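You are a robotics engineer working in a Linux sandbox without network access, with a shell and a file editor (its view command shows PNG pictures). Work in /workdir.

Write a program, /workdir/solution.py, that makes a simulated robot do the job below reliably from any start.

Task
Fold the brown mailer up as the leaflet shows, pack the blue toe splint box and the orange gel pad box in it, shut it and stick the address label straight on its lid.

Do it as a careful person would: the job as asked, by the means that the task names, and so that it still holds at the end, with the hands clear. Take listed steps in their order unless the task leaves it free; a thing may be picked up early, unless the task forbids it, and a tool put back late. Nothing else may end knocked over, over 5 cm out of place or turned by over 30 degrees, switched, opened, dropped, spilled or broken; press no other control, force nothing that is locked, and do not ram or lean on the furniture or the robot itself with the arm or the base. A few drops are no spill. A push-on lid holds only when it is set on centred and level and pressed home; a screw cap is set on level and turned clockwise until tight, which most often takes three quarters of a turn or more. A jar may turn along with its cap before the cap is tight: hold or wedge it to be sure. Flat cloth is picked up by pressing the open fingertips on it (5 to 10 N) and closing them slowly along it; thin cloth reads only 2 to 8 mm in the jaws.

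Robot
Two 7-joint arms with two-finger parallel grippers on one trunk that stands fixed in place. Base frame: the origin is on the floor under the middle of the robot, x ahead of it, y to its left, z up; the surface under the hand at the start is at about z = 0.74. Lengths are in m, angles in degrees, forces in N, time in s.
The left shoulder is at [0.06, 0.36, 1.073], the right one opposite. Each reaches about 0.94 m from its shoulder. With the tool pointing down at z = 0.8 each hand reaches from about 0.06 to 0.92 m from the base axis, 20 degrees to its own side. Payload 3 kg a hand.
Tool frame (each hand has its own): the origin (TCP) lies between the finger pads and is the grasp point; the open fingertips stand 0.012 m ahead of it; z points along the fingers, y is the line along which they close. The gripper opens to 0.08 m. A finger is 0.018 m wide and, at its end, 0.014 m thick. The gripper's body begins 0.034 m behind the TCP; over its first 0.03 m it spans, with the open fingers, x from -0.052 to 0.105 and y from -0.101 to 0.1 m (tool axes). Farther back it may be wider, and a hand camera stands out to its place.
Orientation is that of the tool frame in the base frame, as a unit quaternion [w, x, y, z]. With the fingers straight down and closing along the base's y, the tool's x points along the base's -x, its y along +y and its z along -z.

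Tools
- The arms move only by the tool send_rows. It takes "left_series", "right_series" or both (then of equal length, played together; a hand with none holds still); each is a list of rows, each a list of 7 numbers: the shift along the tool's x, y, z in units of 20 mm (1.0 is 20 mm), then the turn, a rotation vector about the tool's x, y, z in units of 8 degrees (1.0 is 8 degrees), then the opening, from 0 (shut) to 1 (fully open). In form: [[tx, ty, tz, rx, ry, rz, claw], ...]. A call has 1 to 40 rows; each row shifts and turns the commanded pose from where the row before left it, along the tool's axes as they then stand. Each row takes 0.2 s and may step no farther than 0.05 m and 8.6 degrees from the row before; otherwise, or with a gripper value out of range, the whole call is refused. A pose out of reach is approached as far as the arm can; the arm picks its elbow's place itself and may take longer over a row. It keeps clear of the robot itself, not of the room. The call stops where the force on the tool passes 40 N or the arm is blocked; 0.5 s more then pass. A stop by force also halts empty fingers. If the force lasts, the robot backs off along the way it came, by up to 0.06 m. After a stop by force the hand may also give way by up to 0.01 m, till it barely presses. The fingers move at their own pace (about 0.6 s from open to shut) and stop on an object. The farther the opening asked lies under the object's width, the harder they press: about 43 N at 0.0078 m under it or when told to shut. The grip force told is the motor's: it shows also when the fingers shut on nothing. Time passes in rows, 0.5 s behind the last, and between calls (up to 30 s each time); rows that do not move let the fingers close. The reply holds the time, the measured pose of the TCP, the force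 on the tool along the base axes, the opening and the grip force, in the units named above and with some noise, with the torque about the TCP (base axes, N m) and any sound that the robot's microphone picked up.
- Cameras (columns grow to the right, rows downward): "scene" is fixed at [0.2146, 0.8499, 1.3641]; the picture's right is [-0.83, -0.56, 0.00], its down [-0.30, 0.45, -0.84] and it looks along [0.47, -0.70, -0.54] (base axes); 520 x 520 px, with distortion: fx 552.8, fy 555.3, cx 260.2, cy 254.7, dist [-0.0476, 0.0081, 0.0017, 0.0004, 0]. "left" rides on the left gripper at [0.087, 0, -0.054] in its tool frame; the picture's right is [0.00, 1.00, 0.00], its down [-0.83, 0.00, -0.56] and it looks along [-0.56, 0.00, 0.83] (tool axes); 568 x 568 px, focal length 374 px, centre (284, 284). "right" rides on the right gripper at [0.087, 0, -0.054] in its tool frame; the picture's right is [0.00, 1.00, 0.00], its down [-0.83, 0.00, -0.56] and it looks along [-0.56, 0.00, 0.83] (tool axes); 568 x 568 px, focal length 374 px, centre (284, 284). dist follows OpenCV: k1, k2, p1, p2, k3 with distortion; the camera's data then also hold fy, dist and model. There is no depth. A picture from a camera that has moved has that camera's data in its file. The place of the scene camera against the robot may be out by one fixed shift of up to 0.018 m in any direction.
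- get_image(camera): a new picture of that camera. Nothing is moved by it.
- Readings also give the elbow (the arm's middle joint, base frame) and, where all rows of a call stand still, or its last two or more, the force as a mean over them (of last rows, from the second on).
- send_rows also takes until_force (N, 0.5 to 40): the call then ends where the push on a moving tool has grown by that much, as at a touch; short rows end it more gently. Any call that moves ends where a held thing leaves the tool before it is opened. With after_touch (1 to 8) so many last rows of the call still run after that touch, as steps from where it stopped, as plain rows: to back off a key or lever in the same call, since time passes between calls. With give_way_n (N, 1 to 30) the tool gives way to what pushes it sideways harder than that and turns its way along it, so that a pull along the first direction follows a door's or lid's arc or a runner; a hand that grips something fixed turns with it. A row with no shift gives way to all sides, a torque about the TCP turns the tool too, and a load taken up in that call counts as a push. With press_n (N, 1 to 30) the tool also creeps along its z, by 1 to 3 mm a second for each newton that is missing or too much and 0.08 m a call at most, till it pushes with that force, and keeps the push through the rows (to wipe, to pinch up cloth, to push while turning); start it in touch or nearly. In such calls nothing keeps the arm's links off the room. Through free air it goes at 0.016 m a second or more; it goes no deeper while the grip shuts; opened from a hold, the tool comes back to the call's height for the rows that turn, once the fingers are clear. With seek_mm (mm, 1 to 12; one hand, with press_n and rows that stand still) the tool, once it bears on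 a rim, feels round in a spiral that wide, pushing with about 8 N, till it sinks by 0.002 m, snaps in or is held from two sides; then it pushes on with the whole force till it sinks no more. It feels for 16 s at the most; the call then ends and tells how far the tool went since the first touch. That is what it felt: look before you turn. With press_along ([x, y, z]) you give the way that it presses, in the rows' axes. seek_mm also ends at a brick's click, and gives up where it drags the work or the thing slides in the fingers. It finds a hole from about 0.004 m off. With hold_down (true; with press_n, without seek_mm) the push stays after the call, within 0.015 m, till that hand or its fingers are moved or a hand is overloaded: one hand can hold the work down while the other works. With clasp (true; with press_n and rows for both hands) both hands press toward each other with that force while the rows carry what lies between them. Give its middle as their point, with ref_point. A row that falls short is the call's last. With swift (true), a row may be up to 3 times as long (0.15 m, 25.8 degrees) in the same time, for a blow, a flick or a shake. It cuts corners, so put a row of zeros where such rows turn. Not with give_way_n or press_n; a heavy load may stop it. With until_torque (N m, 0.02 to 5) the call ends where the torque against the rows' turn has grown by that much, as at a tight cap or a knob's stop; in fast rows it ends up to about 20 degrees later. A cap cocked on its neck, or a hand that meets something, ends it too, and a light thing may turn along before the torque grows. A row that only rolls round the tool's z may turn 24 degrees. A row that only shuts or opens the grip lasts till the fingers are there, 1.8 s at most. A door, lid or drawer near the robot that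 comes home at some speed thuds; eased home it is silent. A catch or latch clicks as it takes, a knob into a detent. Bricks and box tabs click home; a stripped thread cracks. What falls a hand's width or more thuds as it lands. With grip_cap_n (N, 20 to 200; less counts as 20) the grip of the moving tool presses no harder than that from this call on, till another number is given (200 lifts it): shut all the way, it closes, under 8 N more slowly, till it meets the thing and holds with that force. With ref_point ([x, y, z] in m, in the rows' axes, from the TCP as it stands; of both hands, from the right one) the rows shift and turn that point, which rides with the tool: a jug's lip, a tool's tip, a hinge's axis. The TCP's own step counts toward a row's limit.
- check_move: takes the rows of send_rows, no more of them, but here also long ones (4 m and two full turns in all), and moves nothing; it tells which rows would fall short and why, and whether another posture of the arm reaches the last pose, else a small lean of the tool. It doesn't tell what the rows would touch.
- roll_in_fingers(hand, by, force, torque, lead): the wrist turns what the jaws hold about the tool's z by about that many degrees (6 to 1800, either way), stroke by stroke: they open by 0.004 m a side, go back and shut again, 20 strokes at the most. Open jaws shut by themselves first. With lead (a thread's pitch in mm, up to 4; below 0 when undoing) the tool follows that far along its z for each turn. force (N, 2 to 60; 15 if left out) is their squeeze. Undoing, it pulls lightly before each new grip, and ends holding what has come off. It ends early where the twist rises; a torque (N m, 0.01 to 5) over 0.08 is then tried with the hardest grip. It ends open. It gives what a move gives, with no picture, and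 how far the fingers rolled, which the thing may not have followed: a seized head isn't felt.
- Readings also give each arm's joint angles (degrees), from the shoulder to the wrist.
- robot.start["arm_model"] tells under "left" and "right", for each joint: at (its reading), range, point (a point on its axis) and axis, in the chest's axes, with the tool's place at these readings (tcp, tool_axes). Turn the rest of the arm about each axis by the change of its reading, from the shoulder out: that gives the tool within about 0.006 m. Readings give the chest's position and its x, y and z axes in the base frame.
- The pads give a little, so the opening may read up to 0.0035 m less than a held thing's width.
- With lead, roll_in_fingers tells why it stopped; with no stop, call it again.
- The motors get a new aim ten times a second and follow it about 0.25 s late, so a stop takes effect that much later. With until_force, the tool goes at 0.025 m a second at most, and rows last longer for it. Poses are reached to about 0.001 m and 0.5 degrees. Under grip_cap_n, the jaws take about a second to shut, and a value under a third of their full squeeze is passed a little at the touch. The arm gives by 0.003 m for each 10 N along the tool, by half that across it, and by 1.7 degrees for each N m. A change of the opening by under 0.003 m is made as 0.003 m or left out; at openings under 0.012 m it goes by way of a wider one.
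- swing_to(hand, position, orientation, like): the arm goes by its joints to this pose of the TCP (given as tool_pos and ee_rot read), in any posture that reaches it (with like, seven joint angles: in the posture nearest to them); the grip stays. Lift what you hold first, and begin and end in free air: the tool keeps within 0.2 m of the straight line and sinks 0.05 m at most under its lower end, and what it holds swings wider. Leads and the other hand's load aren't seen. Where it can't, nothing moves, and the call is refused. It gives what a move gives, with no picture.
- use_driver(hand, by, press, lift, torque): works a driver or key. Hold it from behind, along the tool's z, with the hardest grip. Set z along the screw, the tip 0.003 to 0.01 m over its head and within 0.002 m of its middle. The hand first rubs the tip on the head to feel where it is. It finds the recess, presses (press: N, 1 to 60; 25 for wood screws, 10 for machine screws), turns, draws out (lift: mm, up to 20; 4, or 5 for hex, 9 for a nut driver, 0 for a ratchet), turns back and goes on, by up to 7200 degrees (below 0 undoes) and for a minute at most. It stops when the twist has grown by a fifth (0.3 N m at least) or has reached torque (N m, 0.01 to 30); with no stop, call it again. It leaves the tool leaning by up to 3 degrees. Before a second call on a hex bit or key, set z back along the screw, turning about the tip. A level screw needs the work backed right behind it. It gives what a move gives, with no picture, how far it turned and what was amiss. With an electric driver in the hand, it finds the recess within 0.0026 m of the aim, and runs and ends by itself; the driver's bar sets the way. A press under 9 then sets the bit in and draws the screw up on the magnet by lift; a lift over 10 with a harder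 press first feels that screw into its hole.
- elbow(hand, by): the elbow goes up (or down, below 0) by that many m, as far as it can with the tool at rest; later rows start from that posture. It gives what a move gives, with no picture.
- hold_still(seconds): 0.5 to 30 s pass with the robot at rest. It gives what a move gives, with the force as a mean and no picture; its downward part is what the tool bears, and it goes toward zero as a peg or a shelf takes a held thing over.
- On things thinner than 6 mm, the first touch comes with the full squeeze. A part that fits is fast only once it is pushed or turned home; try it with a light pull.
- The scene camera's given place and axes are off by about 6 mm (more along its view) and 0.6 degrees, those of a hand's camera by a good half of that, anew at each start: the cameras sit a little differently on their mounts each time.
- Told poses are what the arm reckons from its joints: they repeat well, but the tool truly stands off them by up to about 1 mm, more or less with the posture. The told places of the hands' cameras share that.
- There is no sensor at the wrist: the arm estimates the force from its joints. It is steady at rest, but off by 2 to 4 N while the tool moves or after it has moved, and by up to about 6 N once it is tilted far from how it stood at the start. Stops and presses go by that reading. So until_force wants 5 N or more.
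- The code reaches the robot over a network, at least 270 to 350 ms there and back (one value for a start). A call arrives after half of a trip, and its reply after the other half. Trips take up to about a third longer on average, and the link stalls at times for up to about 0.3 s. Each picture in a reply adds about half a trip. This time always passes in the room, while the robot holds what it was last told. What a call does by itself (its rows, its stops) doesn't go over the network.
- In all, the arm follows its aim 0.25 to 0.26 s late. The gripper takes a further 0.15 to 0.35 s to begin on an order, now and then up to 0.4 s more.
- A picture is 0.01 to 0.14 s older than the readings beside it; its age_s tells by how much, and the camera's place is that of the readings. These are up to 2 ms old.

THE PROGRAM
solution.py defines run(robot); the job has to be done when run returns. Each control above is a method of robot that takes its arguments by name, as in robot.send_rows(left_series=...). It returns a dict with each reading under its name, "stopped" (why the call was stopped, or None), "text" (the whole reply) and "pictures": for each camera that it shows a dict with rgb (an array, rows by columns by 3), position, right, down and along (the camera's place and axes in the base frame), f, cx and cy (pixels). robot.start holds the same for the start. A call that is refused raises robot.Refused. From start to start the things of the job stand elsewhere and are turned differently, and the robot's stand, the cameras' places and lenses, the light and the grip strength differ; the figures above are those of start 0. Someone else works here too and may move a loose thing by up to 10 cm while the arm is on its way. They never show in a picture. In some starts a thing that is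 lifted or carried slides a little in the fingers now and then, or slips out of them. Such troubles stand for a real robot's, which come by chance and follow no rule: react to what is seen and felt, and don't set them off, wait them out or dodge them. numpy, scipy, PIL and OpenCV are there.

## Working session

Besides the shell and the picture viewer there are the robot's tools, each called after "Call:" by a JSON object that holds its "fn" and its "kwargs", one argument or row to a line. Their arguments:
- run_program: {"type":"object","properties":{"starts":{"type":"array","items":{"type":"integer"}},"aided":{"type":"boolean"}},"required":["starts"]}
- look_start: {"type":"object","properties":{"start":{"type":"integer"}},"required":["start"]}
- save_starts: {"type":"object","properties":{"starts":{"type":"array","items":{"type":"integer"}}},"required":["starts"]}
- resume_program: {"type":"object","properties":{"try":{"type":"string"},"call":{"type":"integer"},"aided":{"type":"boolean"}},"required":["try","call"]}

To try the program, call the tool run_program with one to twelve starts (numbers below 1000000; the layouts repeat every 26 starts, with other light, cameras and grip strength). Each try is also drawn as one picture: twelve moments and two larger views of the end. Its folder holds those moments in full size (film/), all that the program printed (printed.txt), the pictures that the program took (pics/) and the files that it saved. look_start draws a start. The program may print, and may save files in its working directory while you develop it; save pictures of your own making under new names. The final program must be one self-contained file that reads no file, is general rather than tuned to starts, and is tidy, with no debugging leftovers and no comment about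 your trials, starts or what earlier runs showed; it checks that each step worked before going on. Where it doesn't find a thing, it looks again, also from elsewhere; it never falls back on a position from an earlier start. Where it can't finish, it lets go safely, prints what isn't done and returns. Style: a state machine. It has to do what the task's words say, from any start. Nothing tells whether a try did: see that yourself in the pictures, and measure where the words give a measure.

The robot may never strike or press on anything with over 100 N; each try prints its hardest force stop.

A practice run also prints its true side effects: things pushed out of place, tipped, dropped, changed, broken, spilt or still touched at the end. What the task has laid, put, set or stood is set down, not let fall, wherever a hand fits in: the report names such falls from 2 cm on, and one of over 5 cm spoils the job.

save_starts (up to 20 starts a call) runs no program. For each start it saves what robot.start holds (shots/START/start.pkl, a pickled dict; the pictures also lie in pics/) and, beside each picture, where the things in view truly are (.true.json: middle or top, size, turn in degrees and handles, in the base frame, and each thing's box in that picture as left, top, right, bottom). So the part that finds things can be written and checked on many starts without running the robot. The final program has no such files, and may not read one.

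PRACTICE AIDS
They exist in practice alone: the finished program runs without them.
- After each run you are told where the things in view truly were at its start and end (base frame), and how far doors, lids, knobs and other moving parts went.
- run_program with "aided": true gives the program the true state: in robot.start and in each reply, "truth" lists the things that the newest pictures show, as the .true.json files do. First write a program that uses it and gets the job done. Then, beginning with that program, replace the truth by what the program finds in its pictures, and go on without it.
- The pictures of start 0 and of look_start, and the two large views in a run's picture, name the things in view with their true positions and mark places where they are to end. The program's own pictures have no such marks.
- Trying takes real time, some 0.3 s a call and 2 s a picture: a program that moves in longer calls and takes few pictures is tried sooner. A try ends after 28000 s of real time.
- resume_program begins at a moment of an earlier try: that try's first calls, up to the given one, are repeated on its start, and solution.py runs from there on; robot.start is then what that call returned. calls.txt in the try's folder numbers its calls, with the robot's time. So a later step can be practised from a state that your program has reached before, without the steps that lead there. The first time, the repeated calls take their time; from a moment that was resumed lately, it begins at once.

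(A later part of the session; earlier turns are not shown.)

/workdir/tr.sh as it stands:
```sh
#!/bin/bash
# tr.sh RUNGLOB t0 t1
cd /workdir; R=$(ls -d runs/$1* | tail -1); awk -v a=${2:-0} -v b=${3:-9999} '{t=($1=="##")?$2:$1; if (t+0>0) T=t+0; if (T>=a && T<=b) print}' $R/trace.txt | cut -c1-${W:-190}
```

Call:
{"fn": "run_program", "kwargs": {
  "starts": [1,2,3,4],
  "aided": true
}}

```text
start 1: the program ran to its end; ended at 945 s after 440 calls; force stops 3, the hardest at 44 N; side effects: none; picture: runs/082_start1/film.png
truly, at the start (base frame, m): brown mailer middle [0.643, 0.233, 0.741], turned -163.0 degrees; blue toe splint box middle [0.581, 0.517, 0.749], turned -83.0 degrees; brown mailer inside top [0.644, 0.229, 0.743], turned -163.0 degrees; orange gel pad box middle [0.679, 0.519, 0.748], turned -63.0 degrees; address label middle [0.515, -0.281, 0.815], turned -116.0 degrees; brown mailer right lid wing middle [0.594, 0.036, 0.741], turned to 0.0 degrees (shut 90.0, open 0.0); brown mailer right front ear middle [0.508, 0.281, 0.741], turned to -0.0 degrees (shut 90.0, open 0.0); brown mailer right back ear middle [0.559, 0.117, 0.741], turned to 0.0 degrees (shut 90.0, open 0.0); brown mailer front wall middle [0.618, 0.315, 0.741], turned to 0.0 degrees (shut 90.0, open 0.0); brown mailer lid middle [0.694, 0.068, 0.741], turned to -0.0 degrees (shut 90.0, open 0.0); brown mailer tuck flap middle [0.718, -0.01, 0.741], turned to -0.0 degrees (shut 90.0, open 0.0); brown mailer right wall top middle [0.492, 0.186, 0.741], turned to 0.0 degrees (shut 90.0, open 0.0); brown mailer right inner wall middle [0.461, 0.176, 0.741], turned to 0.0 degrees (shut 90.0, open 0.0); brown mailer right outer wall middle [0.525, 0.196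, 0.741], turned to -0.0 degrees (shut 90.0, open 0.0); brown mailer back wall middle [0.669, 0.149, 0.741], turned to -0.0 degrees (shut 90.0, open 0.0); brown mailer left front ear middle [0.728, 0.348, 0.741], turned to -0.0 degrees (shut 90.0, open 0.0)
truly, at the end (base frame, m): brown mailer middle [0.528, 0.111, 0.741], turned 1.0 degrees; blue toe splint box middle [0.526, 0.116, 0.752], turned 0.0 degrees; brown mailer inside top [0.528, 0.115, 0.743], turned 1.0 degrees; orange gel pad box middle [0.526, 0.113, 0.769], turned 1.0 degrees; address label middle [0.515, -0.281, 0.815], turned -116.0 degrees; brown mailer right wall top middle [0.618, 0.113, 0.803], turned to 80.9 degrees (shut 90.0, open 0.0); brown mailer tuck flap middle [0.525, 0.278, 0.87], turned to 48.8 degrees (shut 90.0, open 0.0); brown mailer right front ear middle [0.618, 0.082, 0.77], turned to 89.5 degrees (shut 90.0, open 0.0); brown mailer right inner wall middle [0.614, 0.113, 0.774], turned to 98.3 degrees (shut 90.0, open 0.0); brown mailer right outer wall middle [0.621, 0.113, 0.772], turned to 89.6 degrees (shut 90.0, open 0.0); brown mailer front wall middle [0.529, 0.055, 0.772], turned to 91.0 degrees (shut 90.0, open 0.0); brown mailer right lid wing middle [0.609, 0.213, 0.845], turned to 86.5 degrees (shut 90.0, open 0.0); brown mailer back wall middle [0.527, 0.168, 0.772], turned to 89.5 degrees (shut 90.0, open 0.0); brown mailer lid middle [0.526, 0.219, 0.824], turned to -66.9 degrees (shut 90.0, open 0.0); brown mailer left wall top middle [0.438, 0.11, 0.803], turned to 88.4 degrees (shut 90.0, open 0.0); brown mailer left lid wing middle [0.443, 0.21, 0.845], turned to 86.9 degrees (shut 90.0, open 0.0)
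truly, parts that move: brown mailer right lid wing turns from 90 (shut) to 0 (open) degrees: 0 at the start, 0 to 149.3 on the way, 86.5 at the end; brown mailer right front ear turns from 90 (shut) to 0 (open) degrees: -0 at the start, -0 to 148.6 on the way, 89.5 at the end; brown mailer right back ear turns from 90 (shut) to 0 (open) degrees: 0 at the start, -73.4 to 133.9 on the way, 89.5 at the end; brown mailer front wall turns from 90 (shut) to 0 (open) degrees: 0 at the start, 0 to 133.2 on the way, 91 at the end; brown mailer lid turns from 90 (shut) to 0 (open) degrees: -0 at the start, -114.4 to 4.6 on the way, -66.9 at the end; brown mailer tuck flap turns from 90 (shut) to 0 (open) degrees: -0 at the start, -0 to 161.2 on the way, 48.8 at the end; brown mailer right wall top turns from 90 (shut) to 0 (open) degrees: 0 at the start, -0.1 to 82.4 on the way, 80.9 at the end; brown mailer right inner wall turns from 90 (shut) to 0 (open) degrees: 0 at the start, 0 to 121.4 on the way, 98.3 at the end
Could not pack the gel pad box: the orange box slipped out of the fingers.
Could not shut the lid: a hand was stopped: stopped in row 4 (right hand): the force on the tool passed its limit at 43 N (t.
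Could not shut the lid: a hand was stopped: stopped in row 4 (right hand): the force on the tool passed its limit at 42 N (t.
Could not shut the lid: a hand was stopped: stopped in row 4 (right hand): the force on the tool passed its limit at 44 N (t.
Not done: shut the lid; lay the label on the lid; press the label down.

start 2: the program ran to its end; ended at 1093 s after 471 calls; force stops 2, the hardest at 48 N; side effects: none; picture: runs/082_start2/film.png
truly, at the start (base frame, m): brown mailer middle [0.518, 0.101, 0.741], turned -105.0 degrees; blue toe splint box middle [0.509, 0.435, 0.749], turned -101.0 degrees; brown mailer inside top [0.522, 0.1, 0.743], turned -105.0 degrees; orange gel pad box middle [0.677, 0.452, 0.748], turned 94.0 degrees; address label middle [0.557, -0.299, 0.815], turned -86.0 degrees; brown mailer right lid wing middle [0.658, -0.046, 0.741], turned to 0.0 degrees (shut 90.0, open 0.0); brown mailer right back ear middle [0.571, -0.033, 0.741], turned to 0.0 degrees (shut 90.0, open 0.0); brown mailer left inner wall middle [0.568, 0.285, 0.741], turned to 0.0 degrees (shut 90.0, open 0.0); brown mailer lid middle [0.685, 0.055, 0.741], turned to -0.0 degrees (shut 90.0, open 0.0); brown mailer back wall middle [0.602, 0.078, 0.741], turned to -0.0 degrees (shut 90.0, open 0.0); brown mailer left wall top middle [0.56, 0.253, 0.741], turned to 0.0 degrees (shut 90.0, open 0.0); brown mailer left front ear middle [0.466, 0.234, 0.741], turned to -0.0 degrees (shut 90.0, open 0.0); brown mailer tuck flap middle [0.763, 0.034, 0.741], turned to -0.0 degrees (shut 90.0, open 0.0); brown mailer left outer wall middle [0.551, 0.22, 0.741], turned to -0.0 degrees (shut 90.0, open 0.0); brown mailer right outer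 wall middle [0.486, -0.019, 0.741], turned to -0.0 degrees (shut 90.0, open 0.0); brown mailer right wall top middle [0.477, -0.052, 0.741], turned to 0.0 degrees (shut 90.0, open 0.0)
truly, at the end (base frame, m): address label middle [0.528, 0.107, 0.802], turned 4.0 degrees; label feeder middle [0.6, -0.297, 0.777], turned -86.0 degrees; brown mailer back wall middle [0.53, 0.164, 0.772], turned to 91.2 degrees (shut 90.0, open 0.0); brown mailer lid middle [0.532, 0.108, 0.8], turned to 91.2 degrees (shut 90.0, open 0.0); brown mailer right wall top middle [0.622, 0.11, 0.803], turned to 77.2 degrees (shut 90.0, open 0.0); brown mailer left wall top middle [0.441, 0.105, 0.803], turned to 87.8 degrees (shut 90.0, open 0.0); brown mailer left lid wing middle [0.449, 0.106, 0.778], turned to 89.0 degrees (shut 90.0, open 0.0); brown mailer right inner wall middle [0.618, 0.11, 0.774], turned to 102.0 degrees (shut 90.0, open 0.0); brown mailer right outer wall middle [0.625, 0.111, 0.772], turned to 89.7 degrees (shut 90.0, open 0.0); brown mailer left inner wall middle [0.445, 0.105, 0.773], turned to 91.5 degrees (shut 90.0, open 0.0); brown mailer left outer wall middle [0.438, 0.105, 0.772], turned to 89.5 degrees (shut 90.0, open 0.0); brown mailer front wall middle [0.533, 0.051, 0.772], turned to 89.2 degrees (shut 90.0, open 0.0)
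truly, parts that move: brown mailer right lid wing turns from 90 (shut) to 0 (open) degrees: 0 at the start, 0 to 149.8 on the way, 89 at the end; brown mailer right back ear turns from 90 (shut) to 0 (open) degrees: 0 at the start, -71.7 to 133.2 on the way, 89.5 at the end; brown mailer left inner wall turns from 90 (shut) to 0 (open) degrees: 0 at the start, 0 to 109.7 on the way, 91.5 at the end; brown mailer lid turns from 90 (shut) to 0 (open) degrees: -0 at the start, -113.1 to 91.3 on the way, 91.2 at the end; brown mailer back wall turns from 90 (shut) to 0 (open) degrees: -0 at the start, -0.1 to 158.9 on the way, 91.2 at the end; brown mailer left wall top turns from 90 (shut) to 0 (open) degrees: 0 at the start, 0 to 98.8 on the way, 87.8 at the end; brown mailer left front ear turns from 90 (shut) to 0 (open) degrees: -0 at the start, -0 to 153.4 on the way, 89.5 at the end; brown mailer tuck flap turns from 90 (shut) to 0 (open) degrees: -0 at the start, -0 to 161.7 on the way, 88.4 at the end
Could not shut the lid: a hand was stopped: stopped in row 4 (right hand): the force on the tool passed its limit at 46 N (t.
Could not lay the label on the lid: a hand was stopped: stopped in row 3 (left hand): the force on the tool passed its limit at 48 N (th.
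The right hand is not clear: a pose was out of reach.
Could not lay the label on the lid: there is no label on the feeder.
Could not lay the label on the lid: there is no label on the feeder.
Not done: lay the label on the lid; press the label down.

start 3: the program ran to its end; ended at 1131 s after 528 calls; force stops 1, the hardest at 44 N; side effects: none; picture: runs/082_start3/film.png
truly, at the start (base frame, m): brown mailer middle [0.599, -0.007, 0.741], turned -60.0 degrees; blue toe splint box middle [0.705, 0.279, 0.749], turned 32.0 degrees; brown mailer inside top [0.603, -0.005, 0.743], turned -60.0 degrees; orange gel pad box middle [0.504, 0.389, 0.748], turned -125.0 degrees; address label middle [0.747, -0.354, 0.815], turned -60.0 degrees; brown mailer left inner wall middle [0.504, 0.159, 0.741], turned to 0.0 degrees (shut 90.0, open 0.0); brown mailer left wall top middle [0.521, 0.13, 0.741], turned to 0.0 degrees (shut 90.0, open 0.0); brown mailer left outer wall middle [0.538, 0.101, 0.741], turned to -0.0 degrees (shut 90.0, open 0.0); brown mailer right wall top middle [0.678, -0.144, 0.741], turned to 0.0 degrees (shut 90.0, open 0.0); brown mailer right inner wall middle [0.694, -0.173, 0.741], turned to 0.0 degrees (shut 90.0, open 0.0); brown mailer left back ear middle [0.616, 0.135, 0.741], turned to 0.0 degrees (shut 90.0, open 0.0); brown mailer right outer wall middle [0.661, -0.114, 0.741], turned to -0.0 degrees (shut 90.0, open 0.0); brown mailer right front ear middle [0.582, -0.149, 0.741], turned to -0.0 degrees (shut 90.0, open 0.0); brown mailer right back ear middle [0.731, -0.064, 0.741], turned to 0.0 degrees (shut 90.0, open 0.0); brown mailer left front ear middle [0.468, 0.05, 0.741], turned to -0.0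 degrees (shut 90.0, open 0.0); brown mailer left lid wing middle [0.698, 0.17, 0.741], turned to 0.0 degrees (shut 90.0, open 0.0)
truly, at the end (base frame, m): brown mailer middle [0.574, 0.097, 0.741], turned 1.0 degrees; address label middle [0.572, 0.099, 0.802], turned 2.0 degrees; brown mailer front wall middle [0.575, 0.04, 0.772], turned to 89.3 degrees (shut 90.0, open 0.0); brown mailer tuck flap middle [0.575, 0.043, 0.771], turned to 88.3 degrees (shut 90.0, open 0.0); brown mailer lid middle [0.574, 0.098, 0.8], turned to 91.3 degrees (shut 90.0, open 0.0); brown mailer left wall top middle [0.483, 0.095, 0.803], turned to 87.1 degrees (shut 90.0, open 0.0); brown mailer right wall top middle [0.664, 0.099, 0.803], turned to 81.4 degrees (shut 90.0, open 0.0); brown mailer left lid wing middle [0.491, 0.096, 0.778], turned to 89.0 degrees (shut 90.0, open 0.0); brown mailer right lid wing middle [0.656, 0.1, 0.778], turned to 89.0 degrees (shut 90.0, open 0.0); brown mailer left inner wall middle [0.487, 0.095, 0.773], turned to 92.2 degrees (shut 90.0, open 0.0); brown mailer left outer wall middle [0.48, 0.095, 0.772], turned to 89.6 degrees (shut 90.0, open 0.0); brown mailer right inner wall middle [0.66, 0.099, 0.774], turned to 97.9 degrees (shut 90.0, open 0.0); brown mailer right outer wall middle [0.667, 0.099, 0.772], turned to 89.6 degrees (shut 90.0, open 0.0); brown mailer back wall middle [0.572, 0.153, 0.772], turned to 91.1 degrees (shut 90.0, open 0.0); label feeder middle [0.785, -0.333, 0.777], turned -60.0 degrees
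truly, parts that move: brown mailer left inner wall turns from 90 (shut) to 0 (open) degrees: 0 at the start, 0 to 109.7 on the way, 92.2 at the end; brown mailer left wall top turns from 90 (shut) to 0 (open) degrees: 0 at the start, 0 to 98.9 on the way, 87.1 at the end; brown mailer left outer wall turns from 90 (shut) to 0 (open) degrees: -0 at the start, -0.3 to 90.4 on the way, 89.6 at the end; brown mailer right wall top turns from 90 (shut) to 0 (open) degrees: 0 at the start, -0.1 to 83.8 on the way, 81.4 at the end; brown mailer right inner wall turns from 90 (shut) to 0 (open) degrees: 0 at the start, 0 to 122.8 on the way, 97.9 at the end; brown mailer left back ear turns from 90 (shut) to 0 (open) degrees: 0 at the start, -73.2 to 130.6 on the way, 89.5 at the end; brown mailer right outer wall turns from 90 (shut) to 0 (open) degrees: -0 at the start, -0 to 90.5 on the way, 89.6 at the end; brown mailer right front ear turns from 90 (shut) to 0 (open) degrees: -0 at the start, -0 to 147.8 on the way, 89.5 at the end
Could not move the two boxes out of the way: the orange box has moved.
Could not shut the lid: a hand was stopped: stopped in row 4 (right hand): the force on the tool passed its limit at 44 N (t.
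The mailer is packed, shut and labelled.

start 4: the program ran to its end; ended at 1057 s after 470 calls; force stops 0; side effects: none; picture: runs/082_start4/film.png
truly, at the start (base frame, m): brown mailer middle [0.572, -0.092, 0.741], turned -81.0 degrees; blue toe splint box middle [0.551, 0.206, 0.749], turned -96.0 degrees; brown mailer inside top [0.576, -0.091, 0.743], turned -81.0 degrees; orange gel pad box middle [0.777, 0.248, 0.748], turned 157.0 degrees; address label middle [0.65, -0.421, 0.815], turned -107.0 degrees; brown mailer right front ear middle [0.506, -0.218, 0.741], turned to -0.0 degrees (shut 90.0, open 0.0); brown mailer left inner wall middle [0.543, 0.097, 0.741], turned to 0.0 degrees (shut 90.0, open 0.0); brown mailer right outer wall middle [0.592, -0.214, 0.741], turned to -0.0 degrees (shut 90.0, open 0.0); brown mailer right wall top middle [0.597, -0.248, 0.741], turned to 0.0 degrees (shut 90.0, open 0.0); brown mailer right inner wall middle [0.602, -0.281, 0.741], turned to 0.0 degrees (shut 90.0, open 0.0); brown mailer left wall top middle [0.548, 0.064, 0.741], turned to 0.0 degrees (shut 90.0, open 0.0); brown mailer front wall middle [0.487, -0.105, 0.741], turned to 0.0 degrees (shut 90.0, open 0.0); brown mailer left outer wall middle [0.553, 0.031, 0.741], turned to -0.0 degrees (shut 90.0, open 0.0); brown mailer left front ear middle [0.47, 0.009, 0.741], turned to -0.0 degrees (shut 90.0, open 0.0); brown mailer right back ear middle [0.675, -0.192, 0.741], turned to 0.0 degrees (shut 90.0, open 0.0); brown mailer left back ear middle [0.639, 0.035, 0.741], turned to 0.0 degrees (shut 90.0, open 0.0)
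truly, at the end (base frame, m): brown mailer middle [0.564, 0.118, 0.741], turned 8.0 degrees; blue toe splint box middle [0.564, 0.12, 0.752], turned 7.0 degrees; brown mailer inside top [0.563, 0.122, 0.743], turned 8.0 degrees; orange gel pad box middle [0.565, 0.119, 0.769], turned -173.0 degrees; address label middle [0.65, -0.421, 0.815], turned -107.0 degrees; brown mailer tuck flap middle [0.57, 0.071, 0.867], turned to 68.3 degrees (shut 90.0, open 0.0); brown mailer right lid wing middle [0.646, 0.13, 0.825], turned to 87.9 degrees (shut 90.0, open 0.0); brown mailer right wall top middle [0.653, 0.131, 0.803], turned to 80.2 degrees (shut 90.0, open 0.0); brown mailer lid middle [0.561, 0.134, 0.841], turned to 45.2 degrees (shut 90.0, open 0.0); brown mailer front wall middle [0.571, 0.063, 0.772], turned to 90.6 degrees (shut 90.0, open 0.0); brown mailer right inner wall middle [0.649, 0.13, 0.774], turned to 99.0 degrees (shut 90.0, open 0.0); brown mailer right outer wall middle [0.656, 0.131, 0.772], turned to 89.6 degrees (shut 90.0, open 0.0); brown mailer left lid wing middle [0.482, 0.107, 0.825], turned to 87.9 degrees (shut 90.0, open 0.0); brown mailer left wall top middle [0.474, 0.106, 0.803], turned to 89.0 degrees (shut 90.0, open 0.0); brown mailer back wall middle [0.556, 0.174, 0.772], turned to 90.8 degrees (shut 90.0, open 0.0); brown mailer left inner wall middle [0.478, 0.107, 0.773], turned to 90.4 degrees (shut 90.0, open 0.0)
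truly, parts that move: brown mailer right front ear turns from 90 (shut) to 0 (open) degrees: -0 at the start, -0 to 149.1 on the way, 89.5 at the end; brown mailer left inner wall turns from 90 (shut) to 0 (open) degrees: 0 at the start, 0 to 103.3 on the way, 90.4 at the end; brown mailer right outer wall turns from 90 (shut) to 0 (open) degrees: -0 at the start, -0 to 90.4 on the way, 89.6 at the end; brown mailer right wall top turns from 90 (shut) to 0 (open) degrees: 0 at the start, 0 to 83.8 on the way, 80.2 at the end; brown mailer right inner wall turns from 90 (shut) to 0 (open) degrees: 0 at the start, 0 to 121.8 on the way, 99 at the end; brown mailer left wall top turns from 90 (shut) to 0 (open) degrees: 0 at the start, 0 to 98.7 on the way, 89 at the end; brown mailer front wall turns from 90 (shut) to 0 (open) degrees: 0 at the start, 0 to 132.9 on the way, 90.6 at the end; brown mailer left outer wall turns from 90 (shut) to 0 (open) degrees: -0 at the start, -0.4 to 90.4 on the way, 89.6 at the end
Could not pack the gel pad box: the orange box slipped out of the fingers.
Could not shut the lid: the lid stands at 52 degrees.
Could not shut the lid: the mailer has moved.
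Could not shut the lid: the mailer has moved.
Not done: shut the lid; lay the label on the lid; press the label down.
```

```bash
cd /workdir; for k in 1 2 3 4; do echo "#### $k"; grep -v "track" runs/082_start$k/log.txt | cut -c1-170; done
```

```text
#### 1
== SURVEY t0.0 real 0 
  19 good l1,l3 q0.89/0.89 0.2s blue e(-0.1 -1.3 -0.7)
  19 good l1,l3 q0.89/0.89 0.1s orange e(0.4 -2.2 -0.2)
  19 feeder r2,r4 q0.29/0.53 0.1s (555 -301 -116.2)
== CLEAR t18.9 real 34 edge 0.400 left 0.746 lane 0.10
== WINGS t18.9 real 34 
== TUCK t160.6 real 260 
== BACK_WALL t246.1 real 385 
== FRONT_WALL t314.2 real 513 
== LEFT_EARS t377.7 real 622 
== RIGHT_EARS t453.3 real 778 
== RIGHT_WALL t528.3 real 919 
  576 TEXT stopped in row 1 (right hand): the held thing left the tool; the commanded pose is now the measured one
  618 TEXT heard: click, click
== LEFT_WALL t641.8 real 1186 
  690 TEXT heard: click, click
  690 TEXT stopped in row 3 (left hand): the held thing left the tool; the commanded pose is now the measured one
== PACK_BLUE t715.1 real 1394 
  741 good l48 q0.75 0.0s blue e(0.6 -1.0 0.3)
  743 good l49 q0.43 0.0s blue e(0.9 3.7 -0.1)
  767 good l51 q1.00 0.0s blue e(-0.8 -0.9 -0.2)
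== PACK_ORANGE t766.7 real 1477 
  772 good l52 q0.82 0.0s orange e(0.3 -1.7 0.2)
  774 good l53 q0.42 0.0s orange e(-0.6 2.3 -0.0)
  785 TEXT stopped in row 15 (left hand): the held thing left the tool; the commanded pose is now the measured one
788 PRINT Could not pack the gel pad box: the orange box slipped out of the fingers.
== PACK_ORANGE1 t796.0 real 1511 
  804 good l56 q 0.0s orange NONE
  808 good l57 q0.56 0.0s orange e(0.6 0.0 0.5)
  812 good l58 q0.79 0.0s orange e(0.4 -0.5 0.3)
  814 good l59 q0.39 0.0s orange e(0.4 3.5 1.8)
  836 good l61 q0.45 0.1s orange e(4.7 -1.2 -0.1)
== SHUT t836.0 real 1568 
  871 TEXT stopped in row 4 (right hand): the force on the tool passed its limit at 43 N (the readings are from after the stop); the commanded pose is now the measured on
871 PRINT Could not shut the lid: a hand was stopped: stopped in row 4 (right hand): the force on the tool passed its limit at 43 N (t.
== SHUT1 t878.3 real 1640 
  894 TEXT stopped in row 4 (right hand): the force on the tool passed its limit at 42 N (the readings are from after the stop); the commanded pose is now the measured on
894 PRINT Could not shut the lid: a hand was stopped: stopped in row 4 (right hand): the force on the tool passed its limit at 42 N (t.
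== SHUT2 t901.1 real 1674 
  937 TEXT stopped in row 4 (right hand): the force on the tool passed its limit at 44 N (the readings are from after the stop); the commanded pose is now the measured on
937 PRINT Could not shut the lid: a hand was stopped: stopped in row 4 (right hand): the force on the tool passed its limit at 44 N (t.
944 PRINT Not done: shut the lid; lay the label on the lid; press the label down.
END t944.5 real 1745 front=91 back=90 lid=-67 tuck=49 Rfear=90 Rbear=90 Rwing=86 Router=90 Rtop=81 Rinner=98 Lfear=90 Lbear=90 Lwing=87 Louter=90 Ltop=88 Linner=91
#### 2
== SURVEY t0.0 real 0 
  20 good l1,l3 q0.82/0.82 0.2s blue e(0.5 1.0 0.3)
  20 good l1,l3 q0.89/0.85 0.1s orange e(0.3 0.8 0.1)
  20 feeder r2,r4 q0.49/0.66 0.1s (605 -296 -86.4)
== CLEAR t20.1 real 37 edge 0.402 left 0.748 lane 0.10
  25 good l9 q0.83 0.1s blue e(-0.0 -1.2 0.7)
  27 good l10 q0.54 0.1s blue e(0.7 1.3 1.4)
  41 TEXT stopped in row 4 (left hand): the force on the tool changed by as much as was asked; the commanded pose now lies on the row's line, as far along as the tool got
  46 good l11 q0.95 0.1s blue e(1.7 0.9 0.2)
== WINGS t46.5 real 67 
== TUCK t192.3 real 307 
== BACK_WALL t281.4 real 439 
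== FRONT_WALL t350.5 real 565 
== LEFT_EARS t416.9 real 680 
== RIGHT_EARS t494.4 real 837 
== RIGHT_WALL t570.1 real 994 
  617 TEXT stopped in row 3 (right hand): the held thing left the tool; the commanded pose is now the measured one
  673 TEXT heard: click, click
== LEFT_WALL t698.3 real 1316 
  750 TEXT heard: click, click
== PACK_BLUE t775.0 real 1543 
  804 good l51 q0.93 0.1s blue e(2.2 1.0 0.2)
  807 good l52 q0.59 0.1s blue e(-0.7 1.0 1.0)
  834 good l54 q1.00 0.1s blue e(0.8 -0.6 0.6)
== PACK_ORANGE t834.0 real 1635 
  839 good l55 q0.94 0.0s orange e(1.0 -0.8 -0.1)
  841 good l56 q0.50 0.0s orange e(1.3 -0.7 0.1)
  868 good l58 q0.67 0.0s orange e(0.7 -0.8 0.1)
== SHUT t868.3 real 1685 
  904 TEXT stopped in row 4 (right hand): the force on the tool passed its limit at 46 N (the readings are from after the stop); the commanded pose is now the measured on
904 PRINT Could not shut the lid: a hand was stopped: stopped in row 4 (right hand): the force on the tool passed its limit at 46 N (t.
== SHUT1 t912.0 real 1762 
== LABEL t990.8 real 1956 
  996 feeder r68 q0.47/0.81 0.0s (603 -297 -86.2)
  996 label r68 q0.73 0.0s e(2.0 -0.4 -0.0)
  1021 _over_lid l69 q0.84 0.0s dev(4.8 3.2 -0.5) droop -41 e(2.1 7.9 -7.0)
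  1035 TEXT stopped in row 3 (left hand): the force on the tool passed its limit at 48 N (the readings are from after the stop); the commanded pose is now the measured on
1035 PRINT Could not lay the label on the lid: a hand was stopped: stopped in row 3 (left hand): the force on the tool passed its limit at 48 N (th.
  1040 TEXT right hand out of reach, approached as far as the arm can: row 11 (row 11: the arm would meet the other arm; short by 0.009 m and 6.0 degrees)
1040 PRINT The right hand is not clear: a pose was out of reach.
== LABEL1 t1044.5 real 2082 
  1056 feeder r72 q0.48/0.95 0.0s (604 -297 -86.1)
  1056 label r72 q0.00 0.0s NONE
  1058 feeder r73 q0.48/0.76 0.0s (604 -299 -86.1)
  1058 label r73 q0.01 0.0s NONE
  1062 feeder r74 q0.47/0.90 0.0s (603 -296 -86.0)
  1062 label r74 q0.01 0.0s NONE
1062 PRINT Could not lay the label on the lid: there is no label on the feeder.
== LABEL2 t1069.3 real 2109 
  1080 feeder r77 q0.48/0.91 0.0s (604 -297 -86.0)
  1080 label r77 q0.00 0.0s NONE
  1083 feeder r78 q0.48/0.76 0.0s (604 -298 -86.1)
  1083 label r78 q0.01 0.0s NONE
  1086 feeder r79 q0.47/0.95 0.0s (603 -296 -86.0)
  1086 label r79 q0.01 0.0s NONE
1086 PRINT Could not lay the label on the lid: there is no label on the feeder.
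1093 PRINT Not done: lay the label on the lid; press the label down.
END t1092.9 real 2135 front=89 back=91 lid=91 tuck=88 Rfear=90 Rbear=90 Rwing=89 Router=90 Rtop=77 Rinner=102 Lfear=90 Lbear=90 Lwing=89 Louter=90 Ltop=88 Linner=92
#### 3
== SURVEY t0.0 real 0 
  20 good l1,l3 q0.82/0.79 0.2s blue e(-0.4 0.3 0.0)
  20 good l1,l3 q0.85/0.85 0.2s orange e(1.0 0.9 -0.3)
  20 feeder r2,r4 q0.47/0.62 0.1s (784 -329 -60.3)
== CLEAR t20.3 real 34 edge 0.448 left 0.648 lane 0.10
  25 good l9 q1.00 0.1s orange e(-0.1 -1.2 0.0)
  27 good l10 q 0.0s orange NONE
27 PRINT Could not move the two boxes out of the way: the orange box has moved.
== CLEAR1 t35.1 real 49 
  45 good l13 q 0.0s orange NONE
  54 good l14,r15,l16,r17 q0.72/0.72 0.2s orange e(0.3 1.5 0.1)
  60 good l18 q1.00 0.1s orange e(-0.4 -0.4 0.3)
  63 good l19 q0.56 0.1s orange e(-0.6 -0.2 0.2)
  81 good l20 q1.00 0.1s orange e(0.5 1.1 -0.1)
  84 good l21 q0.84 0.1s blue e(-1.1 0.3 0.2)
  87 good l22 q0.55 0.1s blue e(0.5 0.5 0.2)
  103 good l23 q1.00 0.1s blue e(0.9 0.5 -0.4)
== WINGS t103.3 real 133 
== TUCK t245.6 real 359 
== BACK_WALL t330.8 real 487 
== FRONT_WALL t398.8 real 614 
== LEFT_EARS t463.0 real 716 
== RIGHT_EARS t540.8 real 889 
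== RIGHT_WALL t615.7 real 1038 
  662 TEXT stopped in row 1 (right hand): the held thing left the tool; the commanded pose is now the measured one
  704 TEXT heard: click, click
== LEFT_WALL t727.4 real 1310 
  777 TEXT heard: click, click
== PACK_BLUE t802.0 real 1533 
  831 good l63 q1.00 0.1s blue e(1.0 0.8 -0.3)
  833 good l64 q0.64 0.1s blue e(0.9 0.6 -0.4)
  859 good l66 q1.00 0.0s blue e(0.1 -0.4 -0.3)
== PACK_ORANGE t859.1 real 1623 
  864 good l67 q1.00 0.0s orange e(0.5 1.1 -0.0)
  866 good l68 q0.52 0.0s orange e(0.4 1.0 -0.1)
  892 good l70 q0.64 0.0s orange e(-0.3 -0.5 0.2)
== SHUT t891.5 real 1672 
  926 TEXT stopped in row 4 (right hand): the force on the tool passed its limit at 44 N (the readings are from after the stop); the commanded pose is now the measured on
926 PRINT Could not shut the lid: a hand was stopped: stopped in row 4 (right hand): the force on the tool passed its limit at 44 N (t.
== SHUT1 t933.7 real 1750 
== LABEL t1031.1 real 1979 
  1036 feeder r83 q0.49/0.76 0.0s (785 -331 -60.7)
  1036 label r83 q0.76 0.0s e(-0.1 1.1 -0.6)
  1060 _over_lid l84 q0.79 0.0s dev(0.8 -1.3 0.6) droop -31 e(0.1 5.2 -0.3)
== DAB t1079.5 real 2099 
  1130 _over_lid l85,r86 q0.95 0.0s dev(-1.4 2.0 0.2) droop 0 e(-0.5 0.5 -0.7)
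1130 PRINT The mailer is packed, shut and labelled.
END t1129.9 real 2183 front=89 back=91 lid=91 tuck=88 Rfear=90 Rbear=90 Rwing=89 Router=90 Rtop=81 Rinner=98 Lfear=90 Lbear=90 Lwing=89 Louter=90 Ltop=87 Linner=92
#### 4
== SURVEY t0.0 real 0 
  19 good l1,l3 q0.89 0.0s blue e(-0.4 1.0 -0.5)
  19 good l1,l3 q0.85/0.85 0.2s orange e(-0.9 1.4 -0.8)
  19 feeder r2,r4 q0.39/0.42 0.1s (694 -431 -106.6)
== CLEAR t19.2 real 31 edge 0.450 left 0.600 lane 0.10
  25 good l9 q0.94 0.1s orange e(0.1 0.8 -0.3)
  28 good l10 q0.50 0.1s orange e(-0.1 0.3 -0.4)
  45 good l11 q1.00 0.1s orange e(0.5 -0.1 -0.4)
  48 good l12 q1.00 0.0s blue e(-0.0 -0.6 -0.3)
  51 good l13 q0.53 0.1s blue e(-0.4 -0.7 -0.4)
  69 good l14 q1.00 0.1s blue e(0.8 0.2 0.0)
== WINGS t69.0 real 90 
== TUCK t210.7 real 317 
== BACK_WALL t298.3 real 448 
== FRONT_WALL t366.4 real 568 
== LEFT_EARS t431.2 real 677 
== RIGHT_EARS t509.6 real 838 
== RIGHT_WALL t583.0 real 983 
  674 TEXT heard: click, click
== LEFT_WALL t698.1 real 1264 
  746 TEXT heard: click, click
== PACK_BLUE t771.7 real 1473 
  800 good l53 q1.00 0.0s blue e(0.6 0.3 0.0)
  802 good l54 q0.70 0.1s blue e(-1.8 0.6 -0.4)
  828 good l56 q1.00 0.0s blue e(-0.1 -0.5 0.4)
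== PACK_ORANGE t828.5 real 1557 
  833 good l57 q1.00 0.0s orange e(0.5 -0.2 -0.4)
  836 good l58 q0.50 0.1s orange e(0.6 0.2 -0.5)
  850 TEXT stopped in row 3 (left hand): the held thing left the tool; the commanded pose is now the measured one
854 PRINT Could not pack the gel pad box: the orange box slipped out of the fingers.
== PACK_ORANGE1 t861.2 real 1598 
  872 good l62 q 0.0s orange NONE
  876 good l63 q 0.0s orange NONE
  885 good l64,r65,l66,r67 q0.94/0.94 0.2s orange e(0.2 0.7 0.1)
  892 good l68 q1.00 0.0s orange e(0.4 -0.5 0.2)
  896 good l69 q0.55 0.1s orange e(0.6 -0.1 0.3)
  917 good l71 q0.62 0.1s orange e(0.2 -0.6 -0.4)
== SHUT t917.0 real 1672 
1013 PRINT Could not shut the lid: the lid stands at 52 degrees.
== SHUT1 t1020.3 real 1900 
1030 PRINT Could not shut the lid: the mailer has moved.
== SHUT2 t1037.9 real 1930 
1049 PRINT Could not shut the lid: the mailer has moved.
1057 PRINT Not done: shut the lid; lay the label on the lid; press the label down.
END t1057.0 real 1961 front=91 back=91 lid=45 tuck=68 Rfear=90 Rbear=90 Rwing=88 Router=90 Rtop=80 Rinner=99 Lfear=90 Lbear=90 Lwing=88 Louter=90 Ltop=89 Linner=90
```

```bash
cd /workdir; ./tr.sh 082_start1 836 945; ./tr.sh 082_start3 891 1031
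```

```text
 836.0  L6 (31 -11 202) F(1 -0 1) g79.6 J21,3,14,134,-1,43,-55
##   836 good l61 q0.45 0.1s orange e(4.7 -1.2 -0.1)
## == SHUT t836.0 real 1568 
 839.1  L0 (-220 50 270) F(1 0 1) g79.6 J6,-8,-1,136,-0,53,-85
 841.6  R0 (60 -60 187) F(0 0 1) g79.9 J44,9,3,128,-1,43,-42
 844.1  R4 (59 -61 77) F(-1 -1 -0) g33.8 J44,23,4,129,-2,29,-41
##   844 track l62 q0.90 0.2s (489 100 -90.1) e(-0.1 0.6 -0.1) Rtop 103/81 Rinner 84/98 Ltop 113/88 Linner 101/91
 846.7  R5 (60 -58 33) F(1 -1 -0) g33.8
 848.5  R3 (60 -58 33) F(1 -2 0) g2.9 M(488 99 -90 t0)
 852.7  R17 (55 96 33) F(1 1 -2) g2.9 J20,45,19,99,-22,39,-129 M(525 100 0 t0)
 853.9  L0 (0 270 270) F(2 -0 0) g79.6 M(526 100 0 t0)
 855.1  R1 (59 -56 33) F(0 -1 -1) g33.8 M(525 101 0 t0)
 857.5  R8 (59 -56 174) F(-1 -0 -2) g33.8 J17,31,24,100,-15,52,-133
 859.6  L2 (0 270 270) F(2 -1 -0) g79.6 R2 (59 -56 174) F(-2 -1 -2) g79.9
 862.4  R0 (-0 -170 270) F(-4 0 -0) g79.9 J26,3,6,122,-1,55,-58
##   862 track l63,r64 q0.98 0.4s (525 100 -0.2) e(0.1 -0.6 -0.2) lid -68/-67 Rtop 98/81 Rinner 84/98 Ltop 108/88
 866.7  R0 (90 -76 147) F(-2 -0 3) g79.9 J28,30,1,109,67,39,-114
 868.3  R4 (89 -56 76) F(-3 1 4) g24.1
##   868 track l65 q0.97 0.2s (525 100 -0.1) e(0.3 -1.3 -0.1) Rtop 96/81 Rinner 84/98 Ltop 108/88 Linner 100/91
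 870.8  R4 (95 -34 69) F(-4 -2 6) g24.1 J29,42,4,100,70,34,-118 front=91 M(529 113 1 t0)
##   871 TEXT stopped in row 4 (right hand): the force on the tool passed its limit at 43 N (the readings are from after the stop); the commanded pose is now the measured one
## 871 PRINT Could not shut the lid: a hand was stopped: stopped in row 4 (right hand): the force on the tool passed its limit at 43 N (t.
 871.8  L1 (-1 269 270) F(1 -1 -0) g79.6
 873.1  L2 (-1 269 270) F(1 -1 -0) g79.6
 874.9  R1 (95 -34 69) F(-3 0 2) g29.9 M(528 113 1 t0)
 878.3  R13 (95 -76 199) F(0 -1 -2) g29.9 J52,31,-20,95,12,56,-63
## == SHUT1 t878.3 real 1640 
 880.2  L2 (-1 269 270) F(2 -0 0) g79.6 R2 (95 -74 199) F(-0 -1 -1) g79.9
 882.1  R0 (1 -170 270) F(-2 -1 -0) g79.9 J32,3,-0,122,-0,54,-58
##   882 track l66,r67 q0.98 0.3s (528 113 0.8) e(-0.1 -0.2 -0.2) Rtop 93/81 Rinner 84/98 Ltop 105/88 Linner 100/91
 885.3  L0 (3 270 270) F(1 -1 0) g79.6
 886.5  R0 (-3 -170 270) F(-2 -1 -0) g79.9
 889.4  R0 (90 -76 147) F(-2 1 2) g79.9 J32,31,-3,106,67,41,-114
 891.5  R4 (90 -56 77) F(-3 -1 4) g24.1
##   892 track l68 q0.98 0.2s (528 113 0.8) e(-0.2 -0.1 -0.2) Rtop 92/81 Rinner 84/98 Ltop 104/88
 894.1  R4 (95 -33 69) F(-3 -1 7) g24.1 J32,44,1,97,71,36,-117 M(530 127 2 t0)
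##   894 TEXT stopped in row 4 (right hand): the force on the tool passed its limit at 42 N (the readings are from after the stop); the commanded pose is now the measured one
## 894 PRINT Could not shut the lid: a hand was stopped: stopped in row 4 (right hand): the force on the tool passed its limit at 42 N (t.
 895.1  L1 (3 270 270) F(-0 -0 0) g79.6
 896.3  L2 (3 270 270) F(-1 -0 1) g79.6
 897.6  R1 (95 -33 69) F(-2 -1 7) g29.9
 901.1  R13 (95 -73 199) F(-3 0 -0) g30.2 J56,35,-25,90,16,59,-65
## == SHUT2 t901.1 real 1674 
 903.0  L2 (3 270 270) F(-1 -0 0) g79.6 R2 (95 -73 199) F(-3 0 -0) g79.9
 904.8  R0 (-3 -170 270) F(-1 -0 0) g79.9 J34,4,-1,121,0,55,-57
##   905 track l69,r70 q0.98 0.3s (529 127 2.3) e(-0.7 -0.2 0.3) Rinner 84/98 Ltop 103/88 Linner 101/91
 907.2  L0 (8 270 270) F(-1 -0 -0) g79.6
 908.3  R0 (-8 -170 270) F(-0 -1 0) g79.9
 911.5  R0 (60 -60 174) F(-0 0 1) g79.9 J37,32,2,94,-1,54,-143
 913.1  R4 (60 -62 76) F(-2 1 -0) g33.8
##   913 track l71 q1.00 0.2s (529 127 2.3) e(-0.6 -0.2 0.3) Rinner 84/98 Ltop 101/88 Linner 101/91
 915.7  R5 (60 -58 31) F(-1 1 -0) g33.8 J36,47,3,93,-3,40,-142
 917.5  R3 (60 -58 32) F(-1 1 0) g2.9 M(530 125 2 t0)
 919.0  R3 (52 -87 32) F(-0 0 0) g2.9 M(525 99 0 t0)
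 920.1  L0 (-0 271 270) F(-0 0 1) g79.6
 921.5  R1 (60 -57 32) F(-1 -0 -0) g33.8
 924.0  R8 (60 -57 174) F(-2 -0 -1) g33.8 J35,28,3,101,-2,50,-141
 925.9  L2 (-0 271 270) F(-0 0 0) g79.6 R2 (60 -57 173) F(-2 -0 -1) g79.9
 928.9  R0 (0 -170 271) F(-2 -1 0) g79.9 J34,3,-2,122,0,55,-58
##   929 track l72,r73 q1.00 0.4s (524 99 0.1) e(-0.7 -0.5 0.1) lid -68/-67 Rinner 84/98
 933.3  R0 (90 -76 147) F(-3 1 4) g79.9 J29,29,0,109,67,40,-114
 934.9  R4 (89 -55 76) F(-3 1 3) g23.8
##   935 track l74 q0.97 0.2s (525 99 0.2) e(-0.4 -0.3 0.2) Rinner 84/98
 937.4  R4 (94 -34 68) F(-4 2 7) g23.8 J30,42,4,100,71,35,-118 M(529 111 1 t0)
##   937 TEXT stopped in row 4 (right hand): the force on the tool passed its limit at 44 N (the readings are from after the stop); the commanded pose is now the measured one
## 937 PRINT Could not shut the lid: a hand was stopped: stopped in row 4 (right hand): the force on the tool passed its limit at 44 N (t.
 938.4  L1 (1 272 270) F(-0 -1 1) g79.6
 939.6  L2 (1 272 270) F(-0 -1 1) g79.6
 941.1  R1 (96 -35 69) F(-2 -0 6) g29.9 M(528 111 1 t0)
 944.5  R13 (95 -76 199) F(-1 -1 0) g29.9 J52,31,-21,95,13,56,-63
## 944 PRINT Not done: shut the lid; lay the label on the lid; press the label down.
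## END t944.5 real 1745 front=91 back=90 lid=-67 tuck=49 Rfear=90 Rbear=90 Rwing=86 Router=90 Rtop=81 Rinner=98 Lfear=90 Lbear=90 Lwing=87 Louter=90 Ltop=88 Linner=91
 891.5  L7 (28 -8 199) F(-0 -1 2) g79.7 J6,11,25,125,-6,45,-55
##   892 good l70 q0.64 0.0s orange e(-0.3 -0.5 0.2)
## == SHUT t891.5 real 1672 
 894.0  L0 (-220 47 270) F(-0 0 1) g79.7 J-9,0,14,126,-0,54,-86
 896.5  R0 (61 -60 190) F(0 0 0) g79.9 J46,14,-2,120,1,46,-46
 898.9  R4 (59 -61 77) F(-0 1 0) g33.8 J45,27,-1,121,1,32,-46
##   899 track l71 q0.99 0.2s (540 99 -90.6) e(1.0 0.4 -0.6) Rtop 101/83 Rinner 86/97 Ltop 102/87
 901.4  R5 (58 -57 32) F(-1 -0 0) g33.8
 903.3  R3 (58 -57 32) F(-0 -0 0) g2.9
 907.5  R17 (53 93 32) F(-1 -0 0) g2.9 J22,50,16,88,-18,44,-135 M(573 101 0 t0)
 908.9  L0 (-0 270 270) F(1 -1 2) g79.7 M(574 101 0 t0)
 910.3  R1 (59 -55 32) F(-1 1 0) g33.8
 912.8  R8 (59 -56 175) F(0 0 0) g33.8 J19,37,20,89,-15,56,-137 lid=-65
 914.6  L2 (-0 270 270) F(1 -1 2) g79.7 R2 (59 -55 175) F(0 1 0) g79.9
 917.4  R0 (-0 -170 271) F(0 2 -0) g79.9 J28,10,1,114,-0,56,-60
##   917 track l72,r73 q1.00 0.3s (573 101 0.2) e(-1.0 0.2 0.2) Rbear 80/90 lid -66/-65 Rtop 97/82 Rinner 86/97 Ltop 96/87
 921.5  R0 (90 -76 164) F(-0 2 0) g79.9 J22,34,5,100,58,42,-108
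 923.3  R5 (90 -56 76) F(1 1 -0) g23.5
##   923 track l74 q0.96 0.2s (573 101 0.3) e(-0.7 0.2 0.3) Rbear 80/90 Rfear 80/90 Rtop 95/82 Rinner 86/97
 926.0  R4 (96 -33 69) F(0 -1 6) g23.5 J24,48,8,90,60,35,-110 front=91 M(577 115 1 t0)
##   926 TEXT stopped in row 4 (right hand): the force on the tool passed its limit at 44 N (the readings are from after the stop); the commanded pose is now the measured one
## 926 PRINT Could not shut the lid: a hand was stopped: stopped in row 4 (right hand): the force on the tool passed its limit at 44 N (t.
 927.0  L1 (1 269 270) F(1 -0 0) g79.7
 928.2  L2 (1 269 270) F(1 -0 0) g79.7
 930.3  R1 (96 -33 69) F(-0 1 2) g30.5
 933.7  R13 (95 -73 199) F(-0 1 0) g30.5 J45,39,-17,82,11,62,-63
## == SHUT1 t933.7 real 1750 
 935.7  L2 (1 269 270) F(1 -0 0) g79.7 R2 (95 -73 199) F(-0 0 1) g79.9
 937.6  R0 (-1 -170 270) F(-0 1 0) g79.9 J30,10,-0,114,0,57,-61
##   938 track l75,r76 q1.00 0.3s (576 115 1.2) e(-0.9 0.5 0.2) Rbear 79/90 Rtop 91/82 Rinner 86/97
 940.3  L0 (4 270 270) F(0 -1 1) g79.7
 941.4  R0 (-4 -170 270) F(1 2 1) g79.9
 944.6  R0 (60 -61 174) F(-0 1 1) g79.9 J35,37,0,86,-0,57,-145
 946.3  R4 (60 -60 78) F(2 0 1) g33.8
##   946 track l77 q1.00 0.2s (576 116 1.3) e(-0.5 1.3 0.3) Rbear 79/90 Rfear 81/90 Rtop 91/82 Rinner 86/97
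 948.9  R5 (60 -56 32) F(0 1 2) g33.8 J36,51,0,84,0,44,-145
 950.7  R3 (60 -56 32) F(1 1 2) g2.9 M(577 116 1 t0)
 952.1  R3 (56 -73 32) F(0 1 2) g2.9 M(574 100 0 t0)
 953.5  L0 (0 270 270) F(-0 3 0) g79.7
 954.7  R1 (60 -56 32) F(0 1 1) g33.8
 957.1  R8 (60 -56 175) F(1 1 1) g33.8 J34,35,2,90,-1,55,-144
 959.2  L2 (0 270 270) F(-1 3 0) g79.7 R2 (60 -56 175) F(1 1 2) g79.9
 962.2  R0 (-0 -170 270) F(0 2 1) g79.9 J33,10,-4,114,1,57,-61
##   962 track l78,r79 q1.00 0.3s (573 100 0.1) e(-0.7 0.2 0.1) Rbear 80/90 lid -66/-66 Rfear 80/90 Rinner 86/97
 966.2  R0 (90 -76 163) F(1 1 2) g79.9 J22,34,5,100,58,42,-107
 968.1  R5 (90 -56 77) F(1 1 2) g24.2
##   968 track l80 q0.97 0.2s (574 100 0.2) e(-0.5 0.2 0.2) Rbear 80/90 Rfear 80/90 Rinner 86/97
 970.4  R4 (90 -28 50) F(-0 2 6) g24.5 J24,50,9,90,61,34,-111 front=90 Rtop=82 M(575 102 1 t0)
 972.2  R3 (90 -28 49) F(-1 2 7) g9.6 M(574 101 0 t0)
 974.7  L0 (-22 315 204) F(-0 0 0) g79.7 J-25,16,-0,123,51,81,-53
 977.2  L8 (-22 225 115) F(-0 2 0) g67.7 J-21,23,7,128,60,66,-58
 984.2  L31 (-22 37 141) F(1 1 6) g39.1 J1,14,17,133,57,36,-30 lid=4 tuck=126 M(574 100 0 t0)
 995.0 wait L0 (-22 38 142) F(0 1 5) g39.1 R0 (91 -29 49) F(-1 2 6) g9.6
 996.9  R1 (90 -29 48) F(-1 2 1) g20.4
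 998.7  R5 (90 -96 121) F(1 2 0) g24.5 J18,37,8,101,59,39,-112 back=91
1001.1  R0 (-0 -280 271) F(-0 0 0) g24.5 J20,2,-0,123,0,54,-71 lid=3
1006.5  L20 (-22 -22 83) F(-0 1 4) g43.2 J42,31,-7,111,-20,54,49 lid=64 tuck=116 M(574 103 0 t0)
1009.1  L9 (-21 -42 71) F(-0 1 7) g66.7 J22,27,9,124,6,25,24 lid=88 tuck=92 Rwing=89 Lwing=89 M(574 97 1 t0)
1010.7  L4 (-21 -42 67) F(-3 2 13) g66.7 lid=91 tuck=88
1021.5 wait L0 (-21 -42 67) F(-2 2 12) g66.7
1023.8  L7 (-22 -42 93) F(0 1 -0) g66.7 M(573 97 1 t0)
1026.0  L5 (-22 -42 204) F(-0 0 0) g79.7 J20,11,10,123,8,42,25 R5 (-0 -280 270) F(0 1 0) g79.4
1029.7  L0 (0 270 270) F(-0 -1 1) g79.7 J0,-3,-1,129,-0,53,-91
##   1031 track l81,r82 q0.99 0.4s (573 98 1.2) e(-0.4 0.6 0.2) tuck 84/88 Rbear 79/90 Lbear 78/90 lid 88/91 Rfear 80/90 Rinner 86/98
## == LABEL t1031.1 real 1979 
```

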